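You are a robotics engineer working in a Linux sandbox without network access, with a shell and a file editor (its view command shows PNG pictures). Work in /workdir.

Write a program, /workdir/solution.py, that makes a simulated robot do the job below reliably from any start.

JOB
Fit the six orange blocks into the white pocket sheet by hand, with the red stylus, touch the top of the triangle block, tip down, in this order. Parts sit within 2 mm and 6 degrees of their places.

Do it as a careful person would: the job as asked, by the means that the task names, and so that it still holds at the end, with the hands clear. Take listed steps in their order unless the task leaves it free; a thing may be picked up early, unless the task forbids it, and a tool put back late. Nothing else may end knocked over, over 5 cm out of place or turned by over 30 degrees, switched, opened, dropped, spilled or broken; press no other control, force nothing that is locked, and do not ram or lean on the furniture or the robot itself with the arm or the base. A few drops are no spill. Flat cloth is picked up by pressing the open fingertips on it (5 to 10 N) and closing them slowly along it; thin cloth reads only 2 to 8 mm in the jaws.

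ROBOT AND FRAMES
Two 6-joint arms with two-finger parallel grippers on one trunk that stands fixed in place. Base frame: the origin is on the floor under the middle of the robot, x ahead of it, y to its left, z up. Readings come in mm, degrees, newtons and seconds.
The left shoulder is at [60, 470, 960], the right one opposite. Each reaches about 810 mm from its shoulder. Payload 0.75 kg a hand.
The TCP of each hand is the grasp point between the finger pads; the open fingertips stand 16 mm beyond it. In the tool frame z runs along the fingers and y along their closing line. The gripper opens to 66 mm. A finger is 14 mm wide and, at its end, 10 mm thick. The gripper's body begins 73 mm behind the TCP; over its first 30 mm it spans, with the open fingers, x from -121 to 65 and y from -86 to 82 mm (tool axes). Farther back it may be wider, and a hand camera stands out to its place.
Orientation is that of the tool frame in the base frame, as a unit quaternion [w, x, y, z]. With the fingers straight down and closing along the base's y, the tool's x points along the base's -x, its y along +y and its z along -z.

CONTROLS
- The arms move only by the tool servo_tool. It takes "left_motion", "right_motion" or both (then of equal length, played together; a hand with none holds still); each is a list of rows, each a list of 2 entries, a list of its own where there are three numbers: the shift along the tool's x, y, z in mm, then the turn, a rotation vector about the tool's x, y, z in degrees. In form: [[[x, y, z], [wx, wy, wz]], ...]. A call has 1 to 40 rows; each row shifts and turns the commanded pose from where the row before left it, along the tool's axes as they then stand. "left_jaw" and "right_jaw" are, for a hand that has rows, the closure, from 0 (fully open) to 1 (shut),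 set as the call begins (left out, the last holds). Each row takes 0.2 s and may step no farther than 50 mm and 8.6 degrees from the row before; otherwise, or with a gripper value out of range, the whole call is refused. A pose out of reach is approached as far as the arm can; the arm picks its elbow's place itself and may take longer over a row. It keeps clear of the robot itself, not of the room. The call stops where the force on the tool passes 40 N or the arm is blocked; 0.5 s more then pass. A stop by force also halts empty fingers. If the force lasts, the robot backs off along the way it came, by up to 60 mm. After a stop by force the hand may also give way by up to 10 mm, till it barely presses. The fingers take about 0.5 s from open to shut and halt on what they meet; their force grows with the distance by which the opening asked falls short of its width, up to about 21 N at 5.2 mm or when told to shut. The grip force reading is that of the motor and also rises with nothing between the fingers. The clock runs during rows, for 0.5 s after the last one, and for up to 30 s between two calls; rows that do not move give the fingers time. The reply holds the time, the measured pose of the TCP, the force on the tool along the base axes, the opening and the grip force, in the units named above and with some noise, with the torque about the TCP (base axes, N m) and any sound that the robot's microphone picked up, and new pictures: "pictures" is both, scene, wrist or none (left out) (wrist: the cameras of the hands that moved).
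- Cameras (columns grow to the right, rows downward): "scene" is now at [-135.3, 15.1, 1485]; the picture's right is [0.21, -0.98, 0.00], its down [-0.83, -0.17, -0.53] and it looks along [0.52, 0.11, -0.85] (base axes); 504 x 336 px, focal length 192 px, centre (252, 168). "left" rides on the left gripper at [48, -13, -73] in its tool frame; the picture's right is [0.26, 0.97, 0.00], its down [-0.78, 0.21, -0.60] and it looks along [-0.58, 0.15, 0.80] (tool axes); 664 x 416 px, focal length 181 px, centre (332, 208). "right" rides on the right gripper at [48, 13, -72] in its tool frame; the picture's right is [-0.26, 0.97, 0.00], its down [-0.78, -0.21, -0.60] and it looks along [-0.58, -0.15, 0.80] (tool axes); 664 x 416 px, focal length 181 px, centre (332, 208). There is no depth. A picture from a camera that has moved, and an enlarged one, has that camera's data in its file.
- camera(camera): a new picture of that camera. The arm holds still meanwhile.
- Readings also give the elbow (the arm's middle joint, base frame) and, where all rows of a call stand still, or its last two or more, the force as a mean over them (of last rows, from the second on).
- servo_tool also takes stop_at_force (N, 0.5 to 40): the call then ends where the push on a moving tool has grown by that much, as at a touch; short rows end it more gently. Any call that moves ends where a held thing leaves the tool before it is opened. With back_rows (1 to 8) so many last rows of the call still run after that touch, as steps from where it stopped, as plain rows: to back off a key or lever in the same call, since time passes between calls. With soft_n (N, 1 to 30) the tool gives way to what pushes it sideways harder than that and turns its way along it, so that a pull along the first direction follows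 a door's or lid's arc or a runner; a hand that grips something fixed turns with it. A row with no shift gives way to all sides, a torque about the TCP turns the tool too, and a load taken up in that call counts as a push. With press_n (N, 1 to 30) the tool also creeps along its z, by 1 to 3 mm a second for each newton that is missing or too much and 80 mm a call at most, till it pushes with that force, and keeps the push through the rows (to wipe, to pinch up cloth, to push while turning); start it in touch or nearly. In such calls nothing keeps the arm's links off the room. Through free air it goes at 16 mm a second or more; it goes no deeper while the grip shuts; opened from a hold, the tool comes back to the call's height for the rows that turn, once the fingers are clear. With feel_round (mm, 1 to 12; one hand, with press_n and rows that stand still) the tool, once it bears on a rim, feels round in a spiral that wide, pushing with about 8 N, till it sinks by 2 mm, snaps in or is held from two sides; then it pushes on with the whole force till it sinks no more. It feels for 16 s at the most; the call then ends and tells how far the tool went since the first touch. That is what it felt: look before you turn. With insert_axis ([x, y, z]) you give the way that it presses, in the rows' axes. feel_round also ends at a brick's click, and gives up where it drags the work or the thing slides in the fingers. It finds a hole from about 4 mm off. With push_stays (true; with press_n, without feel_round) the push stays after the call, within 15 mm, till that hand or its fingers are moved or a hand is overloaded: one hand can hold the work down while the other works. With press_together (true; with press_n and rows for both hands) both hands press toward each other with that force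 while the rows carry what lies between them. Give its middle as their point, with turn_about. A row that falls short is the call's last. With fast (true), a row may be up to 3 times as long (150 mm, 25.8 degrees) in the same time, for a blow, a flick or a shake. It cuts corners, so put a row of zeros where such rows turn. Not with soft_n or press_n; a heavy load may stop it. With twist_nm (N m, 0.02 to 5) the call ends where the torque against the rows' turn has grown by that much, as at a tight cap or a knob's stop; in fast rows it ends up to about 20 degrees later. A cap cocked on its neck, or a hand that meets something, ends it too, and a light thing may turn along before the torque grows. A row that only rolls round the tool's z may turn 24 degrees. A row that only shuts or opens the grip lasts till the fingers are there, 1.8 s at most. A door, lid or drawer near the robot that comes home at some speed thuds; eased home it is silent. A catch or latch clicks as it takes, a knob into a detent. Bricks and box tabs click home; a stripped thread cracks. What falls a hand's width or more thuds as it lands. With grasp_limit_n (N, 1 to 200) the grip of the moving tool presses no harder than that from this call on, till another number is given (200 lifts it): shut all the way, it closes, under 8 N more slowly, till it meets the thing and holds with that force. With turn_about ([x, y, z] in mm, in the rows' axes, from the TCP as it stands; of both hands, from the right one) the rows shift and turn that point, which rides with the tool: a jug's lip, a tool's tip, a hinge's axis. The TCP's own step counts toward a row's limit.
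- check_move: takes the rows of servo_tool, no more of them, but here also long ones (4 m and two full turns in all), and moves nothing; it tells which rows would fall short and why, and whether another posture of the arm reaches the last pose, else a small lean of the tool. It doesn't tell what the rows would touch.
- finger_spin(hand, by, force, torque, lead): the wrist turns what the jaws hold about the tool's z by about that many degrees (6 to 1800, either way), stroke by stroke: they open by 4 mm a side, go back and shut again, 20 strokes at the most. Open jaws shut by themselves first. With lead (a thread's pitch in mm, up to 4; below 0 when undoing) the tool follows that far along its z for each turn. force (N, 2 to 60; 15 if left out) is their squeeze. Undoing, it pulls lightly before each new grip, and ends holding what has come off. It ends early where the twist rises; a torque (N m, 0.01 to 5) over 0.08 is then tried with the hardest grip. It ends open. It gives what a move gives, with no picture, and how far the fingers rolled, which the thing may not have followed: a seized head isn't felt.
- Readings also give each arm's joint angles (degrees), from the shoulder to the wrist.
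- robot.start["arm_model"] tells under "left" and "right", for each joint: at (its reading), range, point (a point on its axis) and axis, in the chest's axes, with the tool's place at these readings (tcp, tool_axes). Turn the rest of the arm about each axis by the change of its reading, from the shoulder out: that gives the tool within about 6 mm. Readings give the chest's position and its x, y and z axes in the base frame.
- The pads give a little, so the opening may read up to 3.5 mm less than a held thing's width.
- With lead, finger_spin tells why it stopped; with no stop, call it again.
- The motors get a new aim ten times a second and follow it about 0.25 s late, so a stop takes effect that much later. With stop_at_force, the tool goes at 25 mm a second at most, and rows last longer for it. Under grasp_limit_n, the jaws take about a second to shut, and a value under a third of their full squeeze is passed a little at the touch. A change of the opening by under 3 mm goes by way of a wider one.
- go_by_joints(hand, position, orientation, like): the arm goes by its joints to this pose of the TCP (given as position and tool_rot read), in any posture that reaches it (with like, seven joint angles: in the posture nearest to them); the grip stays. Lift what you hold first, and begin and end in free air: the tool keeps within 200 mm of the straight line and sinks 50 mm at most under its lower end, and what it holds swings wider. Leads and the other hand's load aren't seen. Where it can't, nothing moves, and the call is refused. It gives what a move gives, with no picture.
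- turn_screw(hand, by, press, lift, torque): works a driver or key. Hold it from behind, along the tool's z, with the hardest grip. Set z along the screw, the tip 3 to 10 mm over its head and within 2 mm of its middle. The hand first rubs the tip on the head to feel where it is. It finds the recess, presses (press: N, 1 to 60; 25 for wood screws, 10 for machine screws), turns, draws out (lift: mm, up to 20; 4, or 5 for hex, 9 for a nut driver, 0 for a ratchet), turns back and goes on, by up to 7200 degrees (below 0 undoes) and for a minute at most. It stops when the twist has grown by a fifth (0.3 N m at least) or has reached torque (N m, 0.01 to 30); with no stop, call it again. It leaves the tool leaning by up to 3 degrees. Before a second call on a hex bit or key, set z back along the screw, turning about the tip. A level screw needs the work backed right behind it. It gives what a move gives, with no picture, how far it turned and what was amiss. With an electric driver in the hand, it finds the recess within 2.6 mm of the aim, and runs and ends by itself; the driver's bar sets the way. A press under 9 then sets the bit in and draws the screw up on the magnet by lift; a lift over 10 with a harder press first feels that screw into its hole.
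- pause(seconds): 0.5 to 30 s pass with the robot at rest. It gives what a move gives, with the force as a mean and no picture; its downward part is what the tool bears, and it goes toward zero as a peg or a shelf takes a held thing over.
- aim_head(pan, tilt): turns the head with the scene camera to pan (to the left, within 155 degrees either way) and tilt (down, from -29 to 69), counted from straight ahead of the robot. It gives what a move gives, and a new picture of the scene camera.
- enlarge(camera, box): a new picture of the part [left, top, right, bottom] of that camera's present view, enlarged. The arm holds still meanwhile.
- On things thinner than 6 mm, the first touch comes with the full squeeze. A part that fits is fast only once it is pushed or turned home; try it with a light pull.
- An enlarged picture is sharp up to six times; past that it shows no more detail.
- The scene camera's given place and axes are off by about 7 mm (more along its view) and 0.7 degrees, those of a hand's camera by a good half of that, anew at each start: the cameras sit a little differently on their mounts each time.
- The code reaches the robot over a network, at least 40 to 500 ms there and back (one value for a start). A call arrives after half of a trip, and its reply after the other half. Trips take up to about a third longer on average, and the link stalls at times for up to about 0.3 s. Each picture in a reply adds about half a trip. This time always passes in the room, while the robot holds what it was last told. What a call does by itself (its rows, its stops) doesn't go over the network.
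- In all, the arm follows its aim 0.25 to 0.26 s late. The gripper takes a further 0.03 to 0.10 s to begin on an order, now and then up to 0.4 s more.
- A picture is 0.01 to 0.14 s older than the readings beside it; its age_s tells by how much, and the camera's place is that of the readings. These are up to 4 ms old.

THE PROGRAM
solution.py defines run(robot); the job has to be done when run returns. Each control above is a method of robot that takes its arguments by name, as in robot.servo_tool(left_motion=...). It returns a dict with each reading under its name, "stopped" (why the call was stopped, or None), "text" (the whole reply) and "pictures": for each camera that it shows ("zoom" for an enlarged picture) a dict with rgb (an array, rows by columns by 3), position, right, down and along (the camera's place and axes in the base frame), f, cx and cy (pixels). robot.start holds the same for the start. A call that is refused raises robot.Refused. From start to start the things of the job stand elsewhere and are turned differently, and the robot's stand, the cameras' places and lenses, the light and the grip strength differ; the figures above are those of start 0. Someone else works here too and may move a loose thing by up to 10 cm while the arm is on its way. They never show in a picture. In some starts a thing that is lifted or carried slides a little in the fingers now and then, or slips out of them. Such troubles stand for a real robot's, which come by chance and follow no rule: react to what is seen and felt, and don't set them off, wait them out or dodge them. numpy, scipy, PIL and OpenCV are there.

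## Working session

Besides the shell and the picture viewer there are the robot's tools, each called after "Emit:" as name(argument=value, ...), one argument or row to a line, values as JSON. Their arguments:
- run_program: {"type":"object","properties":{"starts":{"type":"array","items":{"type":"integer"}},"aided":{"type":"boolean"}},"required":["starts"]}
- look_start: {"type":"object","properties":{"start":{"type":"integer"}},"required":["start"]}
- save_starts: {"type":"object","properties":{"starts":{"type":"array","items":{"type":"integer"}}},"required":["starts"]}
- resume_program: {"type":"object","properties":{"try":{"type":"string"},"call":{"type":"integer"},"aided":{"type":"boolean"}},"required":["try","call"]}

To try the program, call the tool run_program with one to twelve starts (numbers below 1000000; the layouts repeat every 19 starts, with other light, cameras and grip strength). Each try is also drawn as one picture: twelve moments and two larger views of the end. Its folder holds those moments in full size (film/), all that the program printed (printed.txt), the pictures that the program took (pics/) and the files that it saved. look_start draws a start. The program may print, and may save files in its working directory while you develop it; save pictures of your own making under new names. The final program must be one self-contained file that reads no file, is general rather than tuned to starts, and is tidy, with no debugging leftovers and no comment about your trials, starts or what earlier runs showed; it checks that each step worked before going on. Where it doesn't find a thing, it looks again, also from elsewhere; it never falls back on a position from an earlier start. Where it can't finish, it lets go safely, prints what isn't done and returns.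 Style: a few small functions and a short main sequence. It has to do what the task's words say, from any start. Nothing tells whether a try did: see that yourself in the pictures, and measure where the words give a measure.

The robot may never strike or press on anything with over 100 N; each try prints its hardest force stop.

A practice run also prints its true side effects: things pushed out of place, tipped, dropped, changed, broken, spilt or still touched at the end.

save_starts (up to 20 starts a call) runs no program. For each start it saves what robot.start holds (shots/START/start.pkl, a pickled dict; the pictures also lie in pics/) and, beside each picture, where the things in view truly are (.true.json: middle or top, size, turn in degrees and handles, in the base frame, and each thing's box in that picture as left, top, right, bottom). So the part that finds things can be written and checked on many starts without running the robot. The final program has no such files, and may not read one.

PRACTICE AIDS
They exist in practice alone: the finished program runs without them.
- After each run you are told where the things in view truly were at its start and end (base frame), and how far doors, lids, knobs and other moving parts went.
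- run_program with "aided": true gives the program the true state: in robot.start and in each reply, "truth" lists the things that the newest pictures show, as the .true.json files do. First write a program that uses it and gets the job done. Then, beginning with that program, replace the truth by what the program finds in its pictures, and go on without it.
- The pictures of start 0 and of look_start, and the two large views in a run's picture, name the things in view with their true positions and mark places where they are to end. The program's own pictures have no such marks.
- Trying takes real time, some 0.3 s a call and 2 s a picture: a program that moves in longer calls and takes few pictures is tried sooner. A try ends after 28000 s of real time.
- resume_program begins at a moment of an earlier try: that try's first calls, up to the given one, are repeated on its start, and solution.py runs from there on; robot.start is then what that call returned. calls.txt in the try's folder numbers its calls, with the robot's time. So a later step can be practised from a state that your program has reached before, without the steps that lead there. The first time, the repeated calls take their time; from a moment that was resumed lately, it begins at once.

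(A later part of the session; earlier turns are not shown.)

```bash
cd /workdir; cat dev/p1_geometry.py dev/p5_plan.py
```

```text
"""Fit six blocks into the pocket sheet, then touch the triangle block with the stylus.

Lengths are in mm and angles in radians. A pose is a 4 x 4 matrix. Things are found by
fitting their outlines to the pictures; the sheet also serves to calibrate each arm.
"""
import itertools
from collections import namedtuple

import cv2
import numpy as np
from numpy.linalg import inv, norm
from scipy.ndimage import gaussian_filter1d, map_coordinates
from scipy.spatial.transform import Rotation

DEG = np.pi / 180


class Trouble(Exception):
    """A step did not work."""


# ---------------------------------------------------------------- geometry

def frame(shift=(0, 0, 0), turn=(0, 0, 0)):
    pose = np.eye(4)
    pose[:3, :3] = cv2.Rodrigues(np.array(turn, float))[0]
    pose[:3, 3] = shift
    return pose


def flat(x, y, z, yaw=0.0):
    return frame((x, y, z), (0, 0, yaw))


def about_y(angle):
    return frame(turn=(0, angle, 0))


def step(six):
    return frame(six[:3], six[3:])


def twist(pose):
    return np.r_[pose[:3, 3], Rotation.from_matrix(pose[:3, :3]).as_rotvec()]


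def carry(pose, points):
    return np.asarray(points, float) @ pose[:3, :3].T + pose[:3, 3]


def raised(pose, height):
    return flat(0, 0, height) @ pose


def heading(pose):
    return np.arctan2(pose[1, 0], pose[0, 0])


def lean(pose):
    return np.arccos(min(1.0, pose[2, 2]))


def upright(pose):
    return pose is not None and lean(pose) < 10 * DEG


def levelled(pose):
    return flat(*pose[:3, 3], heading(pose))


def spread(x, y, z, roll, pitch, yaw):
    """Covariance of a pose, from its deviations in mm and degrees."""
    return np.diag(np.square([x, y, z, roll * DEG, pitch * DEG, yaw * DEG]))


def arc(radius, count, first=0.0, last=None):
    angles = np.linspace(first, last or first + 2 * np.pi, count, endpoint=bool(last))
    return radius * np.c_[np.cos(angles), np.sin(angles)]


def rectangle(width, depth):
    return np.array([[-1, -1], [1, -1], [1, 1], [-1, 1]]) * [width / 2, depth / 2]


def ball(centre, radius):
    return centre + radius * np.vstack([np.eye(3), -np.eye(3)])


def lattice(xs, ys, zs, pitch=14):
    axes = [np.linspace(a, b, int(np.ceil((b - a) / pitch)) + 1) for a, b in (xs, ys, zs)]
    return np.stack(np.meshgrid(*axes), -1).reshape(-1, 3)


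def at_height(outline, z):
    return np.c_[outline, np.full(len(outline), float(z))]


def normals(outline):
    sides = np.roll(outline, -1, 0) - outline
    return sides[:, ::-1] * [1, -1] / norm(sides, axis=1)[:, None]


def grown(outline, by):
    after = normals(outline)
    before = np.roll(after, 1, 0)
    return outline + by * (after + before) / (1 + (after * before).sum(1))[:, None]


def outside(outline, points):
    """How far points lie outside a convex outline (below 0 inside)."""
    out = normals(outline)
    return (points[:, :2] @ out.T - (outline * out).sum(1)).max(1)


def joined(parts):
    return tuple(np.vstack(part) for part in zip(*parts))


def along(starts, ends, pitch):
    """Evenly spaced points on segments, with the segments' directions."""
    lengths = norm(ends - starts, axis=1)
    counts = np.round(lengths / pitch).astype(int)
    index = np.repeat(np.arange(len(counts)), counts)
    share = (np.arange(len(index)) - (np.cumsum(counts) - counts)[index] + 0.5) / counts[index]
    sides = (ends - starts)[index]
    return starts[index] + share[:, None] * sides, sides / lengths[index, None]


def around(ring, pitch):
    return along(ring, np.roll(ring, -1, 0), pitch)


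# ---------------------------------------------------------------- the things

# A block: its outline, its pocket in the sheet, its symmetry, and the lines (in degrees) to
# grip it along: those that meet a flat side, and the less firm ones from corner to corner.
Shape = namedtuple("Shape", "outline pocket folds firm_grips corner_grips")
SHAPES = {
    "square": Shape(rectangle(34, 34), flat(-70, -36, 0, -33 * DEG), 4, (0, 90), ()),
    "diamond": Shape(arc(1, 4) * [25, 15.5], flat(-70, 36, 0, 52 * DEG), 2, (58.2, 121.8), (0,)),
    "trapezoid": Shape(np.array([[-22, -12.5], [22, -12.5], [12, 12.5], [-12, 12.5]]),
                       flat(0, -36, 0, 28 * DEG), 1, (21.8, 90, 158.2), ()),
    "semicircle": Shape(arc(22, 17, 0, np.pi) - [0, 9.5], flat(70, 36, 0, -38 * DEG), 1, (90,), (11, 169)),
    "pentagon": Shape(arc(21, 5, np.pi / 2), flat(70, -36, 0, 92 * DEG), 5, (18, 54, 90, 126, 162), ()),
    "triangle": Shape(arc(23.5, 3, np.pi / 2), flat(0, 36, 0, 24 * DEG), 3, (30, 90, 150), ()),
}
BLOCK_HEIGHT, BEVEL = 18.0, 0.6
SHEET, SHEET_WHITE, SHEET_HEIGHT = rectangle(220, 210), rectangle(211.8, 201.8), 12.0
MARKERS = [rectangle(25.8, 25.8) + corner for corner in rectangle(176, 168)]
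POCKET_DEPTH, POCKET_PLAY, CHAMFER = 6.0, 0.5, 1.05
TRAY, TRAY_FLOOR, TRAY_RIM = rectangle(200, 150), 4.0, 9.0
TRAY_SIDES = [rectangle(200, 8) + [0, 71 * side] for side in (-1, 1)]
TRAY_SIDES += [rectangle(8, 150) + [96 * side, 0] for side in (-1, 1)]
# The stylus and its stand both have their origin at the stylus's tip.
STYLUS_WIDTH, STYLUS_LENGTH = 12.5, 100.0
STAND_RADIUS, STAND_FLOOR, TUBE_RADIUS, BORE_RADIUS, TUBE_HEIGHT = 24.0, 8.0, 12.1, 7.5, 37.0
# The stylus as it lies, in a level frame on the ground below its middle.
LYING = frame((-STYLUS_LENGTH / 2, 0, STYLUS_WIDTH / 2), (0, np.pi / 2, 0))
# The case behind the sheet, the knobs on it and the gear beside it: outline and height.
KEEP_OUT = [(rectangle(700, 500) + [-20, 407], 95), (rectangle(700, 400) + [-20, 420], 125),
            (rectangle(700, 400) + [670, 370], 40)]
# The plate that the arms stand on: outline and top, in the base frame.
ROBOT_PLATE, ROBOT_PLATE_TOP = rectangle(358, 1400), 833.0
USUAL_TABLE_HEIGHT = 750.0
# In the tool frame: the middle of the fingertips as they are seen, and of the pads' ends, which grip.
FINGER_TIP, PAD_END = np.array([3.5, 0.0, 16.0]), np.array([0.0, 0.0, 16.0])


def block_corners(name, sunk=0.0):
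    """Corners of the part of a block that stands above the given height."""
    outline = SHAPES[name].outline
    inner = grown(outline, -BEVEL)
    return np.vstack([at_height(inner, sunk), at_height(outline, sunk + BEVEL),
                      at_height(outline, BLOCK_HEIGHT - BEVEL), at_height(inner, BLOCK_HEIGHT)])


def rings(*radii_and_heights):
    return np.vstack([at_height(arc(radius, 24), z) for radius, z in radii_and_heights])


def stylus_corners(standing=False):
    """Corners of the red part of the stylus; in the stand, of the part that shows."""
    radius = STYLUS_WIDTH / 2
    lower = [(radius, TUBE_HEIGHT - 2)] if standing else [(3.2, 6.5), (radius, 17)]
    return rings(*lower, (radius, STYLUS_LENGTH - 1), (radius - 1, STYLUS_LENGTH))


def finger_corners(gap, side):
    """Corners of a wedge-shaped finger, in the tool frame."""
    corners = [(-1.5, 0, 16), (8.5, 0, 16), (-1.5, 2.2, 16), (8.5, 2.2, 16), (-22, 5, -39), (30, 5, -39),
               (-22, 27, -39), (20, 27, -39), (-16, 5, -69), (20, 5, -69), (-16, 30, -69), (16, 30, -69)]
    return np.add(corners, [0, gap / 2, 0]) * [1, side, 1]


# ---------------------------------------------------------------- planning

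# The gripper's rail, camera, bracket and wrist, as points in the tool frame.
BODY = np.vstack([lattice((-40, 45), (-88, 88), (-100, -73)),
                  lattice((37, 65), (-27, 27), (-86, -60)),
                  lattice((-121, -51), (-26, 26), (-115, -73)),
                  lattice((-35, 35), (-35, 35), (-200, -115), 24)])
MARGINS = (0.5, 2, 3.5, 5, 8, 16)
GRIP_HEIGHT = POCKET_DEPTH + 3
# How high a block that is not made out may stand, since it may be on its side.
STRAY_HEIGHT = 50
# A hand that is tilted farther than this from the vertical does not see the sheet under it.
BLIND_TILT = 72 * DEG
# Tilt and roll of the hand in degrees, and how much higher than usual it grips.
EASY_LEANS = [(tilt, 0, 0) for tilt in range(-8, 33, 8)]
BOLD_LEANS = list(itertools.product(range(-16, 49, 8), (0, -12, 12), (0, 2.5)))
# The stages of planning: the leans, whether by a relay, and the cost that is low enough to stop at.
STAGES = [(EASY_LEANS, False, 6), (EASY_LEANS, True, 16), (BOLD_LEANS, False, 16), (BOLD_LEANS, True, np.inf)]

# A grasp: the tool's pose in the thing's frame, the thing's width in the jaws, and a cost.
Grasp = namedtuple("Grasp", "arm pose width cost")
# A transfer: take the thing with this grasp and opening, and bring it to this pose.
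# If it is relayed, the thing only waits there for another grasp.
Transfer = namedtuple("Transfer", "cost name grasp opening target relayed")
# An attempt that was made at a thing: with which arm, and the tool's pose at the grasp.
Attempt = namedtuple("Attempt", "name arm tool")


def finger_points(gap):
    """Points on the fingers, which are 14 by 10 mm at their ends and widen farther back."""
    layers = []
    for back in (0, 4, 8, 13, 19, 26, 34, 44, 55, 70, 85):
        taper = min(back, 55)
        xs = np.linspace(min(-7, -3.5 - 0.36 * taper), 7 + 0.48 * taper, 4)
        ys = gap / 2 + np.linspace(0, max(10, 4 + 0.43 * taper), 3)
        layers += itertools.product(xs, np.r_[ys, -ys], [16 - back])
    return np.array(layers)


def obstacles(room, without):
    """Everything to keep clear of: its pose, its outline and its height above the table."""
    things = [(np.eye(4), ROBOT_PLATE, ROBOT_PLATE_TOP - min(room.table, USUAL_TABLE_HEIGHT)),
              (room.sheet, SHEET, SHEET_HEIGHT), *((room.case, *part) for part in KEEP_OUT)]
    things += [(frame(middle), arc(radius + 3, 12), STRAY_HEIGHT)
               for middle, radius in room.strays if room.vacant(middle)]
    if room.tray is not None:
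        things += [(room.tray, TRAY, TRAY_FLOOR)] + [(room.tray, side, TRAY_RIM) for side in TRAY_SIDES]
    if room.stand is not None:
        things.append((room.stand, arc(STAND_RADIUS + 1, 12), STAND_FLOOR))
        things.append((room.stand, arc(TUBE_RADIUS + 1, 12), STAND_FLOOR + TUBE_HEIGHT))
        if without != "stylus":
            things.append((room.stand, arc(BORE_RADIUS + 2, 12), STAND_FLOOR + STYLUS_LENGTH))
    return things + [(pose, SHAPES[name].outline, pose[2, 3] + BLOCK_HEIGHT - room.table)
                     for name, pose in room.blocks().items() if name != without]


class Ground:
    """Height maps of the obstacles, one for each margin by which they are widened."""

    def __init__(self, room, without=None, tallest=255):
        self.origin, self.attempts = np.array([0, -700, room.table]), room.attempts
        self.lift = 55 if without == "stylus" else 25
        self.maps = {margin: np.zeros((1400, 1000), np.uint8) for margin in MARGINS}
        things = [thing for thing in obstacles(room, without) if thing[2] <= tallest]
        for pose, outline, height in sorted(things, key=lambda thing: thing[2]):
            for margin, heights in self.maps.items():
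                corners = carry(pose, at_height(grown(outline, margin), 0)) - self.origin
                cv2.fillConvexPoly(heights, np.int32(corners[:, :2].round()), round(height))

    def headroom(self, poses, points, margin):
        """For each pose, the least height of these points above what is under them."""
        x, y, z = np.moveaxis(poses[:, :3, :3] @ points.T + (poses[:, :3, 3] - self.origin)[..., None], 1, 0)
        return (z - self.maps[margin][np.int32(y + 0.5).clip(0, 1399), np.int32(x + 0.5).clip(0, 999)]).min(1)

    def resting(self, stylus):
        """The pose of a stylus that lies at about this one, as low as the ground lets it."""
        x, y, _ = stylus[:3, 2]
        base = flat(*carry(stylus, [0, 0, STYLUS_LENGTH / 2]), np.arctan2(y, x))
        poses = np.array([base @ about_y(slope * DEG) @ LYING for slope in range(-20, 21)])
        heights = self.headroom(poses, lattice((0, 0), (0, 0), (0, STYLUS_LENGTH), 2), 0.5)
        return raised(poses[heights.argmax()], STYLUS_WIDTH / 2 - heights.max())

    def repeats(self, grasp, pose):
        """A cost for grasps like those tried at the same place before, so that others get their turn."""
        gaps = [twist(inv(tool) @ pose @ grasp.pose) for _, arm, tool in self.attempts if arm is grasp.arm]
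        return 3 * sum(norm(gap[:3]) < 10 and norm(gap[3:]) < 12 * DEG for gap in gaps)

    def costs(self, grasp, poses, spare):
        """How awkward a grasp is on a thing at these poses; infinite out of reach or in a clash."""
        tools, arm = np.reshape(poses, (-1, 4, 4)) @ grasp.pose, grasp.arm
        costs = np.full(len(tools), np.inf)
        fine = arm.reaches(tools) & arm.reaches(raised(tools, self.lift))
        if fine.any():
            tools, fingers = tools[fine], finger_points(grasp.width + spare)
            clashes = np.array([self.headroom(tools, fingers, margin) < 0.7 for margin in MARGINS[:4]])
            _, _, elbow, _, bend, spin = arm.posture(tools).T / DEG
            awkward = ((35 - elbow).clip(0) / 8) ** 2 + ((28 - bend).clip(0) / 8) ** 2 + abs(spin) / 200
            blocked = clashes[0] | (self.headroom(tools, BODY, 8) < 8)
            costs[fine] = np.where(blocked, np.inf, grasp.cost + awkward + 1.5 * clashes.sum(0))
        return costs


def block_grasps(name, arms, leans):
    """Grasps along each grip line, with the hand tilted about that line and rolled across it."""
    shape, grasps = SHAPES[name], []
    lines = [(angle, 0) for angle in shape.firm_grips] + [(angle, 6) for angle in shape.corner_grips]
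    for (angle, cost), flip in itertools.product(lines, (-90, 90)):
        turn = flat(0, 0, 0, (angle + flip) * DEG)
        x, y, _ = carry(inv(turn), at_height(shape.outline, 0)).T
        contacts = x[y > y.max() - 0.1], x[y < y.min() + 0.1]
        middle = (max(map(min, contacts)) + min(map(max, contacts))) / 2
        for arm, (tilt, roll, higher) in itertools.product(arms, leans):
            height = GRIP_HEIGHT + higher + 7 * abs(np.sin(tilt * DEG))
            tips = frame((middle, (y.max() + y.min()) / 2, height), (roll * DEG, 0, 0))
            pose = turn @ tips @ pointing(tilt * DEG) @ frame(-PAD_END)
            grasps.append(Grasp(arm, pose, np.ptp(y), cost + higher + (tilt / 16) ** 2 + abs(roll) / 2))
    return grasps


def stylus_holds(standing):
    """Tilt to the stylus's axis, height along it, how far the fingertips pass the axis, and a cost."""
    if standing:
        return [(tilt, height, 8, ((tilt - 36) / 24) ** 2)
                for tilt in range(24, 77, 4) for height in range(48, 85, 12)]
    return [(tilt, height, min(4, (low - 7 * abs(np.cos(tilt * DEG))) / np.sin(tilt * DEG)),
             ((tilt - 72) / 24) ** 2 + 5.2 - low)
            for tilt in range(54, 127, 8) for height in range(24, 85, 12) for low in (5.2, 2.7)]


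def stylus_grasps(room, ground):
    """Each hold twice: from the side that is easiest now, and from above as the stylus lies."""
    spins, grasps = turned(np.eye(4), 60), []
    for arm, (tilt, height, depth, cost) in itertools.product(room.arms, stylus_holds(upright(room.stylus))):
        pose = frame((0, 0, height)) @ pointing(tilt * DEG) @ frame([0, 0, depth] - PAD_END)
        grasp = Grasp(arm, pose, STYLUS_WIDTH, cost + abs(height - 64) / 30)
        spin = spins[ground.costs(grasp, room.stylus @ spins, 7).argmin()]
        grasps += [grasp, grasp._replace(pose=spin @ pose)]
    return grasps


def taking(ground, grasp, pose):
    """The cost of taking a thing with this grasp, and the opening to do it with."""
    cost, spare = min((ground.costs(grasp, pose, 14)[0], 14), (ground.costs(grasp, pose, 7)[0] + 2, 7))
    return cost + ground.repeats(grasp, pose), grasp.width + spare


def easiest(ground, grasp, poses, extra=0):
    """The least cost of setting a thing down at one of these poses, and that pose."""
    costs = ground.costs(grasp, poses, 10) + extra
    return costs.min(), poses[costs.argmin()]


def finishing(room, ground, name, grasp):
    """The cost of doing with a held thing what the job asks, and the pose to bring it to."""
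    if name != "stylus":
        return easiest(ground, grasp, turned(room.pocket(name), SHAPES[name].folds))
    tops, slants = turned(raised(room.pocket("triangle"), BLOCK_HEIGHT), 60), np.array([0, 12, -12])
    tops = np.vstack([tops @ frame(turn=slant * DEG * grasp.pose[:3, 1]) for slant in slants])
    blind = (tops @ grasp.pose)[:, 2, 2] > -np.cos(BLIND_TILT)
    cost, target = easiest(ground, grasp, tops, np.where(blind, np.inf, np.repeat(abs(slants) / 2, 60)))
    return cost + easiest(ground, grasp, turned(room.stand, 60))[0], target


def turned(pose, count):
    return np.array([pose @ flat(0, 0, 0, 2 * np.pi * k / count) for k in range(count)])


def free_spots(room, ground, name):
    """Poses on the tray and on the sheet's margins where a thing can wait."""
    spots = [room.sheet @ flat(x, y, 0) for x in (-35, 35) for y in (-78, 78)]
    if room.tray is not None:
        spots += [room.tray @ frame(point) for point in lattice((-64, 64), (-39, 39), (TRAY_FLOOR,) * 2, 40)]
    spots = np.vstack([turned(spot, 18) for spot in spots])
    outline = rectangle(STYLUS_LENGTH, 40) if name == "stylus" else SHAPES[name].outline
    spots = spots[ground.headroom(spots, around(at_height(outline, 0), 4)[0], 8) > -2]
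    return spots @ LYING if name == "stylus" else spots


def cheapest(options):
    return min((option for option in options if option and option.cost < np.inf),
               key=lambda option: option.cost, default=None)


def onward_costs(room, ground, name, grasps, spots):
    """For each spot, the cost of letting a thing wait there and finishing with a second grasp."""
    finals = np.array([finishing(room, ground, name, grasp)[0] for grasp in grasps])
    costs = np.min([final + ground.costs(grasp, spots, 14)
                    for final, grasp in zip(finals, grasps) if final <= finals.min() + 4], axis=0)
    earlier = sum(attempt.name == name for attempt in room.attempts)
    return costs + norm((spots - room.sheet)[:, :2, 3], axis=1) / 500 + 4 * (1 + earlier)


def transfers(room, name, leans, relayed):
    """Ways to finish with a thing, or to bring it to a spot from where a second grasp can do that."""
    ground, pose = Ground(room, name), room.loose.get(name, room.stylus)
    grasps = stylus_grasps(room, ground) if name == "stylus" else block_grasps(name, room.arms, leans)
    if relayed:
        spots = free_spots(room, ground, name)
        if not len(spots):
            return
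        onward = onward_costs(room, ground, name, grasps, spots)
    for grasp in grasps:
        cost, opening = taking(ground, grasp, pose)
        if cost < np.inf:
            rest, target = (easiest(ground, grasp, spots, onward) if relayed
                            else finishing(room, ground, name, grasp))
            yield Transfer(cost + rest, name, grasp, opening, target, relayed)


def plan(room):
    """The easiest next transfer; relays and bold grasps are weighed only while nothing is easy."""
    names, stages, best = list(room.loose), STAGES, None
    if len(room.seated) == len(SHAPES) and room.stylus is not None:
        names, stages = ["stylus"], STAGES[:1 if upright(room.stylus) else 2]
    for leans, relayed, enough in stages:
        options = [option for name in names for option in transfers(room, name, leans, relayed)]
        best = cheapest(options + [best])
        if best and best.cost < enough:
            break
    if best is None:
        raise Trouble("nothing that is left can be seen and reached")
    return best
```

```bash
cd /workdir; cat dev/p6_skills.py
```

```text
# ---------------------------------------------------------------- moving and looking

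def travel(arm, goal, ground):
    """Rise, cross and sink to a pose, going no higher than it takes to clear everything."""
    last = arm.posture(goal)
    way = np.array([arm.tool(between(arm.joints, last, share)) for share in np.linspace(0, 1, 60)])
    lack = 11 - ground.headroom(way, np.vstack([BODY, finger_points(arm.gap), arm.load]), 16)
    level = (way[:, 2, 3] + lack)[lack > 0].max(initial=0)
    for pose in (arm.tool(), goal):
        if pose[2, 3] < level - 1:
            arm.move(raised(pose, level - pose[2, 3]))
    arm.move(goal)


def parking(arm):
    return frame(arm.shoulder + [250, 0, 70]) @ pointing(0)


def park(room, arm):
    travel(arm, parking(arm), Ground(room))
    arm.anchor()


def viewpoint(room, arm, place, height, turn):
    """A pose in reach from which the hand's camera sees a place on the table."""
    way = (place - arm.shoulder)[:2]
    x, y = arm.shoulder[:2] + way * min(1 - 60 / norm(way), 590 / norm(way))
    return flat(x, y, room.table + height, np.arctan2(way[1], way[0]) + turn * DEG) @ pointing(15 * DEG)


def see_fingertips(arm):
    """Find where the camera sits on the hand, from the fingertips before a light ground."""
    view = arm.look(carry(arm.tool(), FINGER_TIP + at_height(rectangle(60, arm.gap + 50), -10)))
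    view.hidden[:] = 0
    model = fingers_model(arm.gap)
    guesses = [inv(arm.eye()) @ frame(FINGER_TIP + [0, 0, z]) for z in range(-12, 13, 2)]
    starts = [seen for _, seen in scan(view, relief(view, 25), model, guesses, 14, 0.5)[:2]]
    return arm.calibrate(view, model, lambda errors: inv(arm.eye(errors)) @ frame(FINGER_TIP), starts, 0.5)


def see_sheet(room, arm, span=15):
    """Correct the arm's errors by the sheet, which is searched for within the span."""
    view = arm.look(carry(room.sheet, at_height(grown(SHEET, 5 + span / 2), 0)))
    view.hide_colour(np.minimum(view.orange, view.red))
    guesses = [inv(view.pose) @ room.sheet @ flat(0, 0, z * span / 4, yaw * DEG)
               for yaw in np.arange(-span / 5, span / 5 + 1, 1.5) for z in (-1, 0, 1)]
    starts = [None] + [seen for _, seen in scan(view, relief(view, 10), sheet_sketch, guesses, span, 2.0)[:2]]

    def seen_with(errors):
        return inv(arm.tool(errors=errors) @ arm.eye(errors)) @ room.sheet
    return arm.calibrate(view, sheet_model, seen_with, starts, 0.65)


def see_block(arm, name, pose, span):
    """Where a block that is expected near this pose lies, by the hand's camera."""
    view = arm.look(ball(raised(pose, 9)[:3, 3], 32 + span))
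    guesses = [pose @ flat(0, 0, z * span / 3, yaw * DEG) for yaw in range(-12, 13, 4) for z in range(3)]
    share, found = match(view, view.orange, block_corners(name), guesses, span)
    log("  see %s %.2f" % (name, share), (found - pose)[:3, 3], twist(inv(pose) @ found)[3:] / DEG)  #D
    draw(view, solid(block_corners(name)), inv(view.pose) @ found, "blk")  #D
    if share < 0.6:
        raise Trouble(f"the {name} block is not where it was seen")
    return found


def see_stand(arm, pose, span):
    """Where the stand is, by the hand's camera; if that does not make it out, the expected pose."""
    view = arm.look(np.vstack([ball(pose[:3, 3], 40 + span), ball(arm.tool()[:3, 3], 5)]))
    view.hide_colour(view.red)
    share, found = search(view, view.light, stand_model, pose, span, signed=False)
    log("  see stand %.2f" % share, (found - pose)[:3, 3])  #D
    draw(view, stand_model, inv(view.pose) @ found, "stand")  #D
    return found if share > 0.55 else pose


def see_stylus(arm, pose, span):
    """Where the stylus stands or lies, by the hand's camera."""
    view = arm.look(np.vstack([ball(end, 15 + span) for end in carry(pose, [(0, 0, 10), (0, 0, 95)])]))
    share, found = search(view, view.red, solid(stylus_corners(upright(pose))), pose, span)
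    log("  see stylus %.2f" % share, (found - pose)[:3, 3], twist(inv(pose) @ found)[3:] / DEG)  #D
    draw(view, solid(stylus_corners(upright(pose))), inv(view.pose) @ found, "sty")  #D
    if share < 0.45:
        raise Trouble("the stylus is not where it was seen")
    return found


def see_held(room, arm, name):
    """Find the thing between the fingers anew, since it may have slid."""
    corners = stylus_corners() if name == "stylus" else block_corners(name)
    view = arm.look(np.vstack([ball(point, 12) for point in carry(arm.tool() @ arm.held(), corners)]))
    for other, pose in room.blocks().items():
        if name not in (other, "stylus"):
            view.hide(pose, block_corners(other))
    image = view.red if name == "stylus" else view.orange
    starts = [inv(view.pose) @ raised(view.pose @ arm.in_view, -slide) for slide in (0, 4, 8)]
    best = fit_solid(view, image, corners, starts, (8, 40))
    log("  held %s %.2f gap %.1f" % (name, best.share, arm.gap), twist(inv(arm.in_view) @ best.seen) / [1, 1, 1, DEG, DEG, DEG])  #D
    draw(view, solid(corners), best.seen, "held")  #D
    if best.share < 0.55 or arm.gap < 6:
        raise Trouble(f"the {name} is not in the fingers")
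    arm.hold(arm.eye() @ best.seen, corners)


def learn_errors(room, arm):
    """Learn the errors of the arm and of its camera's mount."""
    arm.grip(44)
    fingertips = sheets = 0
    for height, turn in ((170, 0), (150, 25), (150, -25), (190, 10), (140, -10)):
        travel(arm, viewpoint(room, arm, room.sheet[:3, 3], height, turn), Ground(room))
        fingertips += see_fingertips(arm)
        sheets += see_sheet(room, arm, 60)
        if min(fingertips, sheets) >= 2:
            break
    park(room, arm)
    log("errors", arm.errors[:6] / DEG, arm.errors[6:12], arm.errors[12:] / DEG)  #D
    if not (fingertips and sheets):
        raise Trouble(f"the {arm.side} hand's camera does not make out its fingers and the sheet")


def look_out(room, place, height):
    """Search round a place with the camera of the nearer hand."""
    log("LOOKOUT", place)  #D
    arm = min(room.arms, key=lambda arm: norm(arm.shoulder - place))
    arm.grip(FULL_GAP)
    travel(arm, viewpoint(room, arm, place, height, 0), Ground(room))
    see_sheet(room, arm, 30)
    room.find_things(arm, arm.look())
    park(room, arm)


def look_round(room):
    """Survey the table with the head; look with the hands for what that does not show well."""
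    room.survey()
    if room.stylus is not None and not upright(room.stylus):
        middle, room.stylus = carry(room.stylus, [0, 0, STYLUS_LENGTH / 2]), None
        tried(room, look_out, room, middle, 150)
    for y in (-100, 100, -350, 350):
        if not room.all_seen():
            tried(room, look_out, room, np.array([400, y, room.table]), 220)


# ---------------------------------------------------------------- handling

def close_on(arm, grasp, pose, corners):
    """Sink from just above a thing and grip it."""
    goal = pose @ grasp.pose
    arm.sink(goal)
    above = (arm.tool() - goal)[2, 3]
    log("  sunk", (arm.tool() - goal)[:3, 3])  #D
    if above > 2:
        arm.sink(raised(goal, 0.5 - above))
        log("  sunk", (arm.tool() - goal)[:3, 3])  #D
    elif above < -2:
        arm.settle(goal, 1.5)
        log("  sunk", (arm.tool() - goal)[:3, 3])  #D
    if (arm.tool() - goal)[2, 3] > 3.5:
        raise Trouble("the fingers landed on something")
    arm.grip(0)
    log("  gripped gap %.1f of %.1f" % (arm.gap, grasp.width), (arm.tool() - goal)[:3, 3])  #D
    if not -6 < arm.gap - grasp.width < 3:
        raise Trouble("the fingers did not close as planned")
    arm.hold(inv(arm.tool()) @ pose, corners)
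    arm.origin = arm.joints, arm.held()


def origin(arm):
    """The pose that the held thing was taken from."""
    joints, held = arm.origin
    return arm.tool(joints) @ held


def let_go(arm, grasp):
    arm.grip(max(arm.gap + 4, grasp.width + 10))
    arm.hold(None)
    arm.move(raised(arm.tool(), 30), 10)


def bring(room, arm, name, target, height):
    travel(arm, raised(target, height) @ inv(arm.held()), Ground(room, name))


def hover(room, arm, name, target, height, within):
    """Hold the thing just over its place, by where it now lies in the fingers."""
    see_held(room, arm, name)
    arm.settle(raised(target, height) @ inv(arm.held()), within)


def hover_on_sheet(room, arm, name, target, height, within):
    if not (see_sheet(room, arm) or see_sheet(room, arm, 30)):
        raise Trouble("the sheet is not where it was seen")
    hover(room, arm, name, target, height, within)


def press(arm, target, depth):
    """Aim the held thing so far below its place; give how high above that place it comes to rest."""
    arm.sink(raised(target, -depth) @ inv(arm.held()))
    log("  pressed", depth, twist(inv(target) @ arm.tool() @ arm.held()) / [1, 1, 1, DEG, DEG, DEG])  #D
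    return (arm.tool() @ arm.held() - target)[2, 3]


def take_block(room, transfer):
    name, grasp = transfer.name, transfer.grasp
    arm, pose = grasp.arm, room.loose[name]
    arm.grip(transfer.opening)
    travel(arm, raised(pose @ grasp.pose, 35), Ground(room))
    for span, within in ((18, 4), (5, 2)):
        pose = see_block(arm, name, pose, span)
        arm.settle(raised(pose @ grasp.pose, 14), within)
    close_on(arm, grasp, pose, block_corners(name))
    see_held(room, arm, name)


def insert(room, arm, name, target):
    """Press the block into its pocket; where it stays on the rim, lift it and aim anew.
    From the second try on it need only be well inside the chamfer: once free, it slips in."""
    bring(room, arm, name, target, 28)
    hover_on_sheet(room, arm, name, target, POCKET_DEPTH + 6, 3)
    for low_enough in (3, 4.2, 4.2, 4.5, 4.5, 4.5):
        hover_on_sheet(room, arm, name, target, POCKET_DEPTH + 3.5, 1.0)
        if press(arm, target, 2.5) < low_enough:
            return
        arm.move(raised(target, POCKET_DEPTH + 7) @ inv(arm.held()), 5)
    raise Trouble(f"the {name} block does not go into its pocket")


def take_stylus(room, transfer):
    grasp, arm, pose = transfer.grasp, transfer.grasp.arm, room.stylus
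    arm.grip(transfer.opening)
    travel(arm, raised(pose @ grasp.pose, 60), Ground(room))
    for span, height, within in ((18, 50, 3), (5, 12, 1.5)):
        pose = see_stylus(arm, pose, span)
        arm.settle(raised(pose @ grasp.pose, height), within)
    close_on(arm, grasp, pose, stylus_corners())
    arm.move(raised(arm.tool(), TUBE_HEIGHT + 18), 5)
    see_held(room, arm, "stylus")
    # Unless it slid, its place in the fingers tells best where it stood.
    joints, gripped = arm.origin
    if norm((arm.held() - gripped)[:3, 3]) < 5:
        arm.origin = joints, arm.held()


def touch(room, arm, target):
    """Set the tip of the stylus on the triangle block: the arm stays behind its aim once it is there."""
    bring(room, arm, "stylus", target, 25)
    hover_on_sheet(room, arm, "stylus", target, 8, 2.5)
    for depth in (7, 10, 13):
        if press(arm, target, depth) + depth > 5:
            room.robot.pause(seconds=1)
            return
    raise Trouble("the stylus met nothing")


def put_back(room, arm, pose):
    """Set the stylus into the bore of its stand; where it stays on the rim, lift it and aim anew."""
    bring(room, arm, "stylus", pose, TUBE_HEIGHT + 25)
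    pose = see_stand(arm, pose, 8)
    hover(room, arm, "stylus", pose, TUBE_HEIGHT + 14, 2.5)
    for shift in [(0, 0), *arc(4, 6)]:
        target = see_stand(arm, flat(*shift, 0) @ pose, 4)
        hover(room, arm, "stylus", target, TUBE_HEIGHT + 6, 1.5)
        if press(arm, raised(target, TUBE_HEIGHT - 12), 0) < 6 and press(arm, target, 2) < 15:
            return
        arm.move(raised(target, TUBE_HEIGHT + 14) @ inv(arm.held()), 5)
    raise Trouble("the stylus does not go into its stand")


def use_stylus(room, grasp, target):
    if not room.touched:
        touch(room, grasp.arm, target)
        room.touched = True
    grasp = grasp._replace(pose=inv(grasp.arm.held()))
    _, home = easiest(Ground(room, "stylus"), grasp, turned(room.stand, 60))
    put_back(room, grasp.arm, origin(grasp.arm) if upright(room.stylus) else home)


def set_down(room, arm, name, target):
    bring(room, arm, name, target, 28)
    see_sheet(room, arm)
    hover(room, arm, name, target, 8, 2.5)
    press(arm, target, 3)


def carry_out(room, transfer):
    name, arm, target = transfer.name, transfer.grasp.arm, transfer.target
    (take_stylus if name == "stylus" else take_block)(room, transfer)
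    if transfer.relayed:
        set_down(room, arm, name, target)
    elif name == "stylus":
        use_stylus(room, transfer.grasp, target)
    else:
        insert(room, arm, name, target)
    if name != "stylus":
        room.loose[name] = target


def take_back(room, arm, name):
    """Set a thing that is still in the fingers down where it was taken from."""
    if len(arm.load) and arm.gap > 6:
        clear = TUBE_HEIGHT + 15 if name == "stylus" else 15
        bring(room, arm, name, origin(arm), clear + 10)
        arm.settle(raised(origin(arm), clear) @ inv(arm.held()), 2)
        press(arm, origin(arm), 1)


def tried(room, action, *arguments):
    """Whether a step went through; if not, say why."""
    try:
        action(*arguments)
    except (Trouble, room.robot.Refused) as trouble:
        log("TROUBLE", trouble)  #D
        print("Trouble:", trouble)
        return False
    return True


# ---------------------------------------------------------------- the job

def get_ready(room):
    for arm in room.arms:
        arm.anchor()
        arm.move(parking(arm))
    room.survey()
    for arm in room.arms:
        learn_errors(room, arm)


def next_step(room):
    """Move the next block or, once all sit, use the stylus; end with the hand empty and parked."""
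    transfer = plan(room)
    arm, pose = transfer.grasp.arm, room.loose.get(transfer.name, room.stylus)
    log("  from", pose[:3, 3], pose[:3, 2], transfer.grasp.pose[:3, 3])  #D
    log("PLAN", transfer.name, arm.side, "cost %.1f tilt %.0f" % (transfer.cost, np.arccos(-transfer.grasp.pose[2, 2]) / DEG), transfer.target[:3, 3], "relay" * transfer.relayed)  #D
    room.attempts.append(Attempt(transfer.name, arm, pose @ transfer.grasp.pose))
    if not tried(room, carry_out, room, transfer):
        tried(room, take_back, room, arm, transfer.name)
    tried(room, let_go, arm, transfer.grasp)
    if not tried(room, park, room, arm):
        park(room, arm)


def run(robot):
    room = Room(robot, [Arm(robot, side) for side in ("left", "right")])
    try:
        get_ready(room)
        look_round(room)
        while room.undone() and len(room.attempts) < 30:
            next_step(room)
            look_round(room)
    except (Trouble, robot.Refused) as trouble:
        print("Stopped:", trouble)
    print("Not done: " + ", ".join(room.undone()) if room.undone() else "Done.")
```

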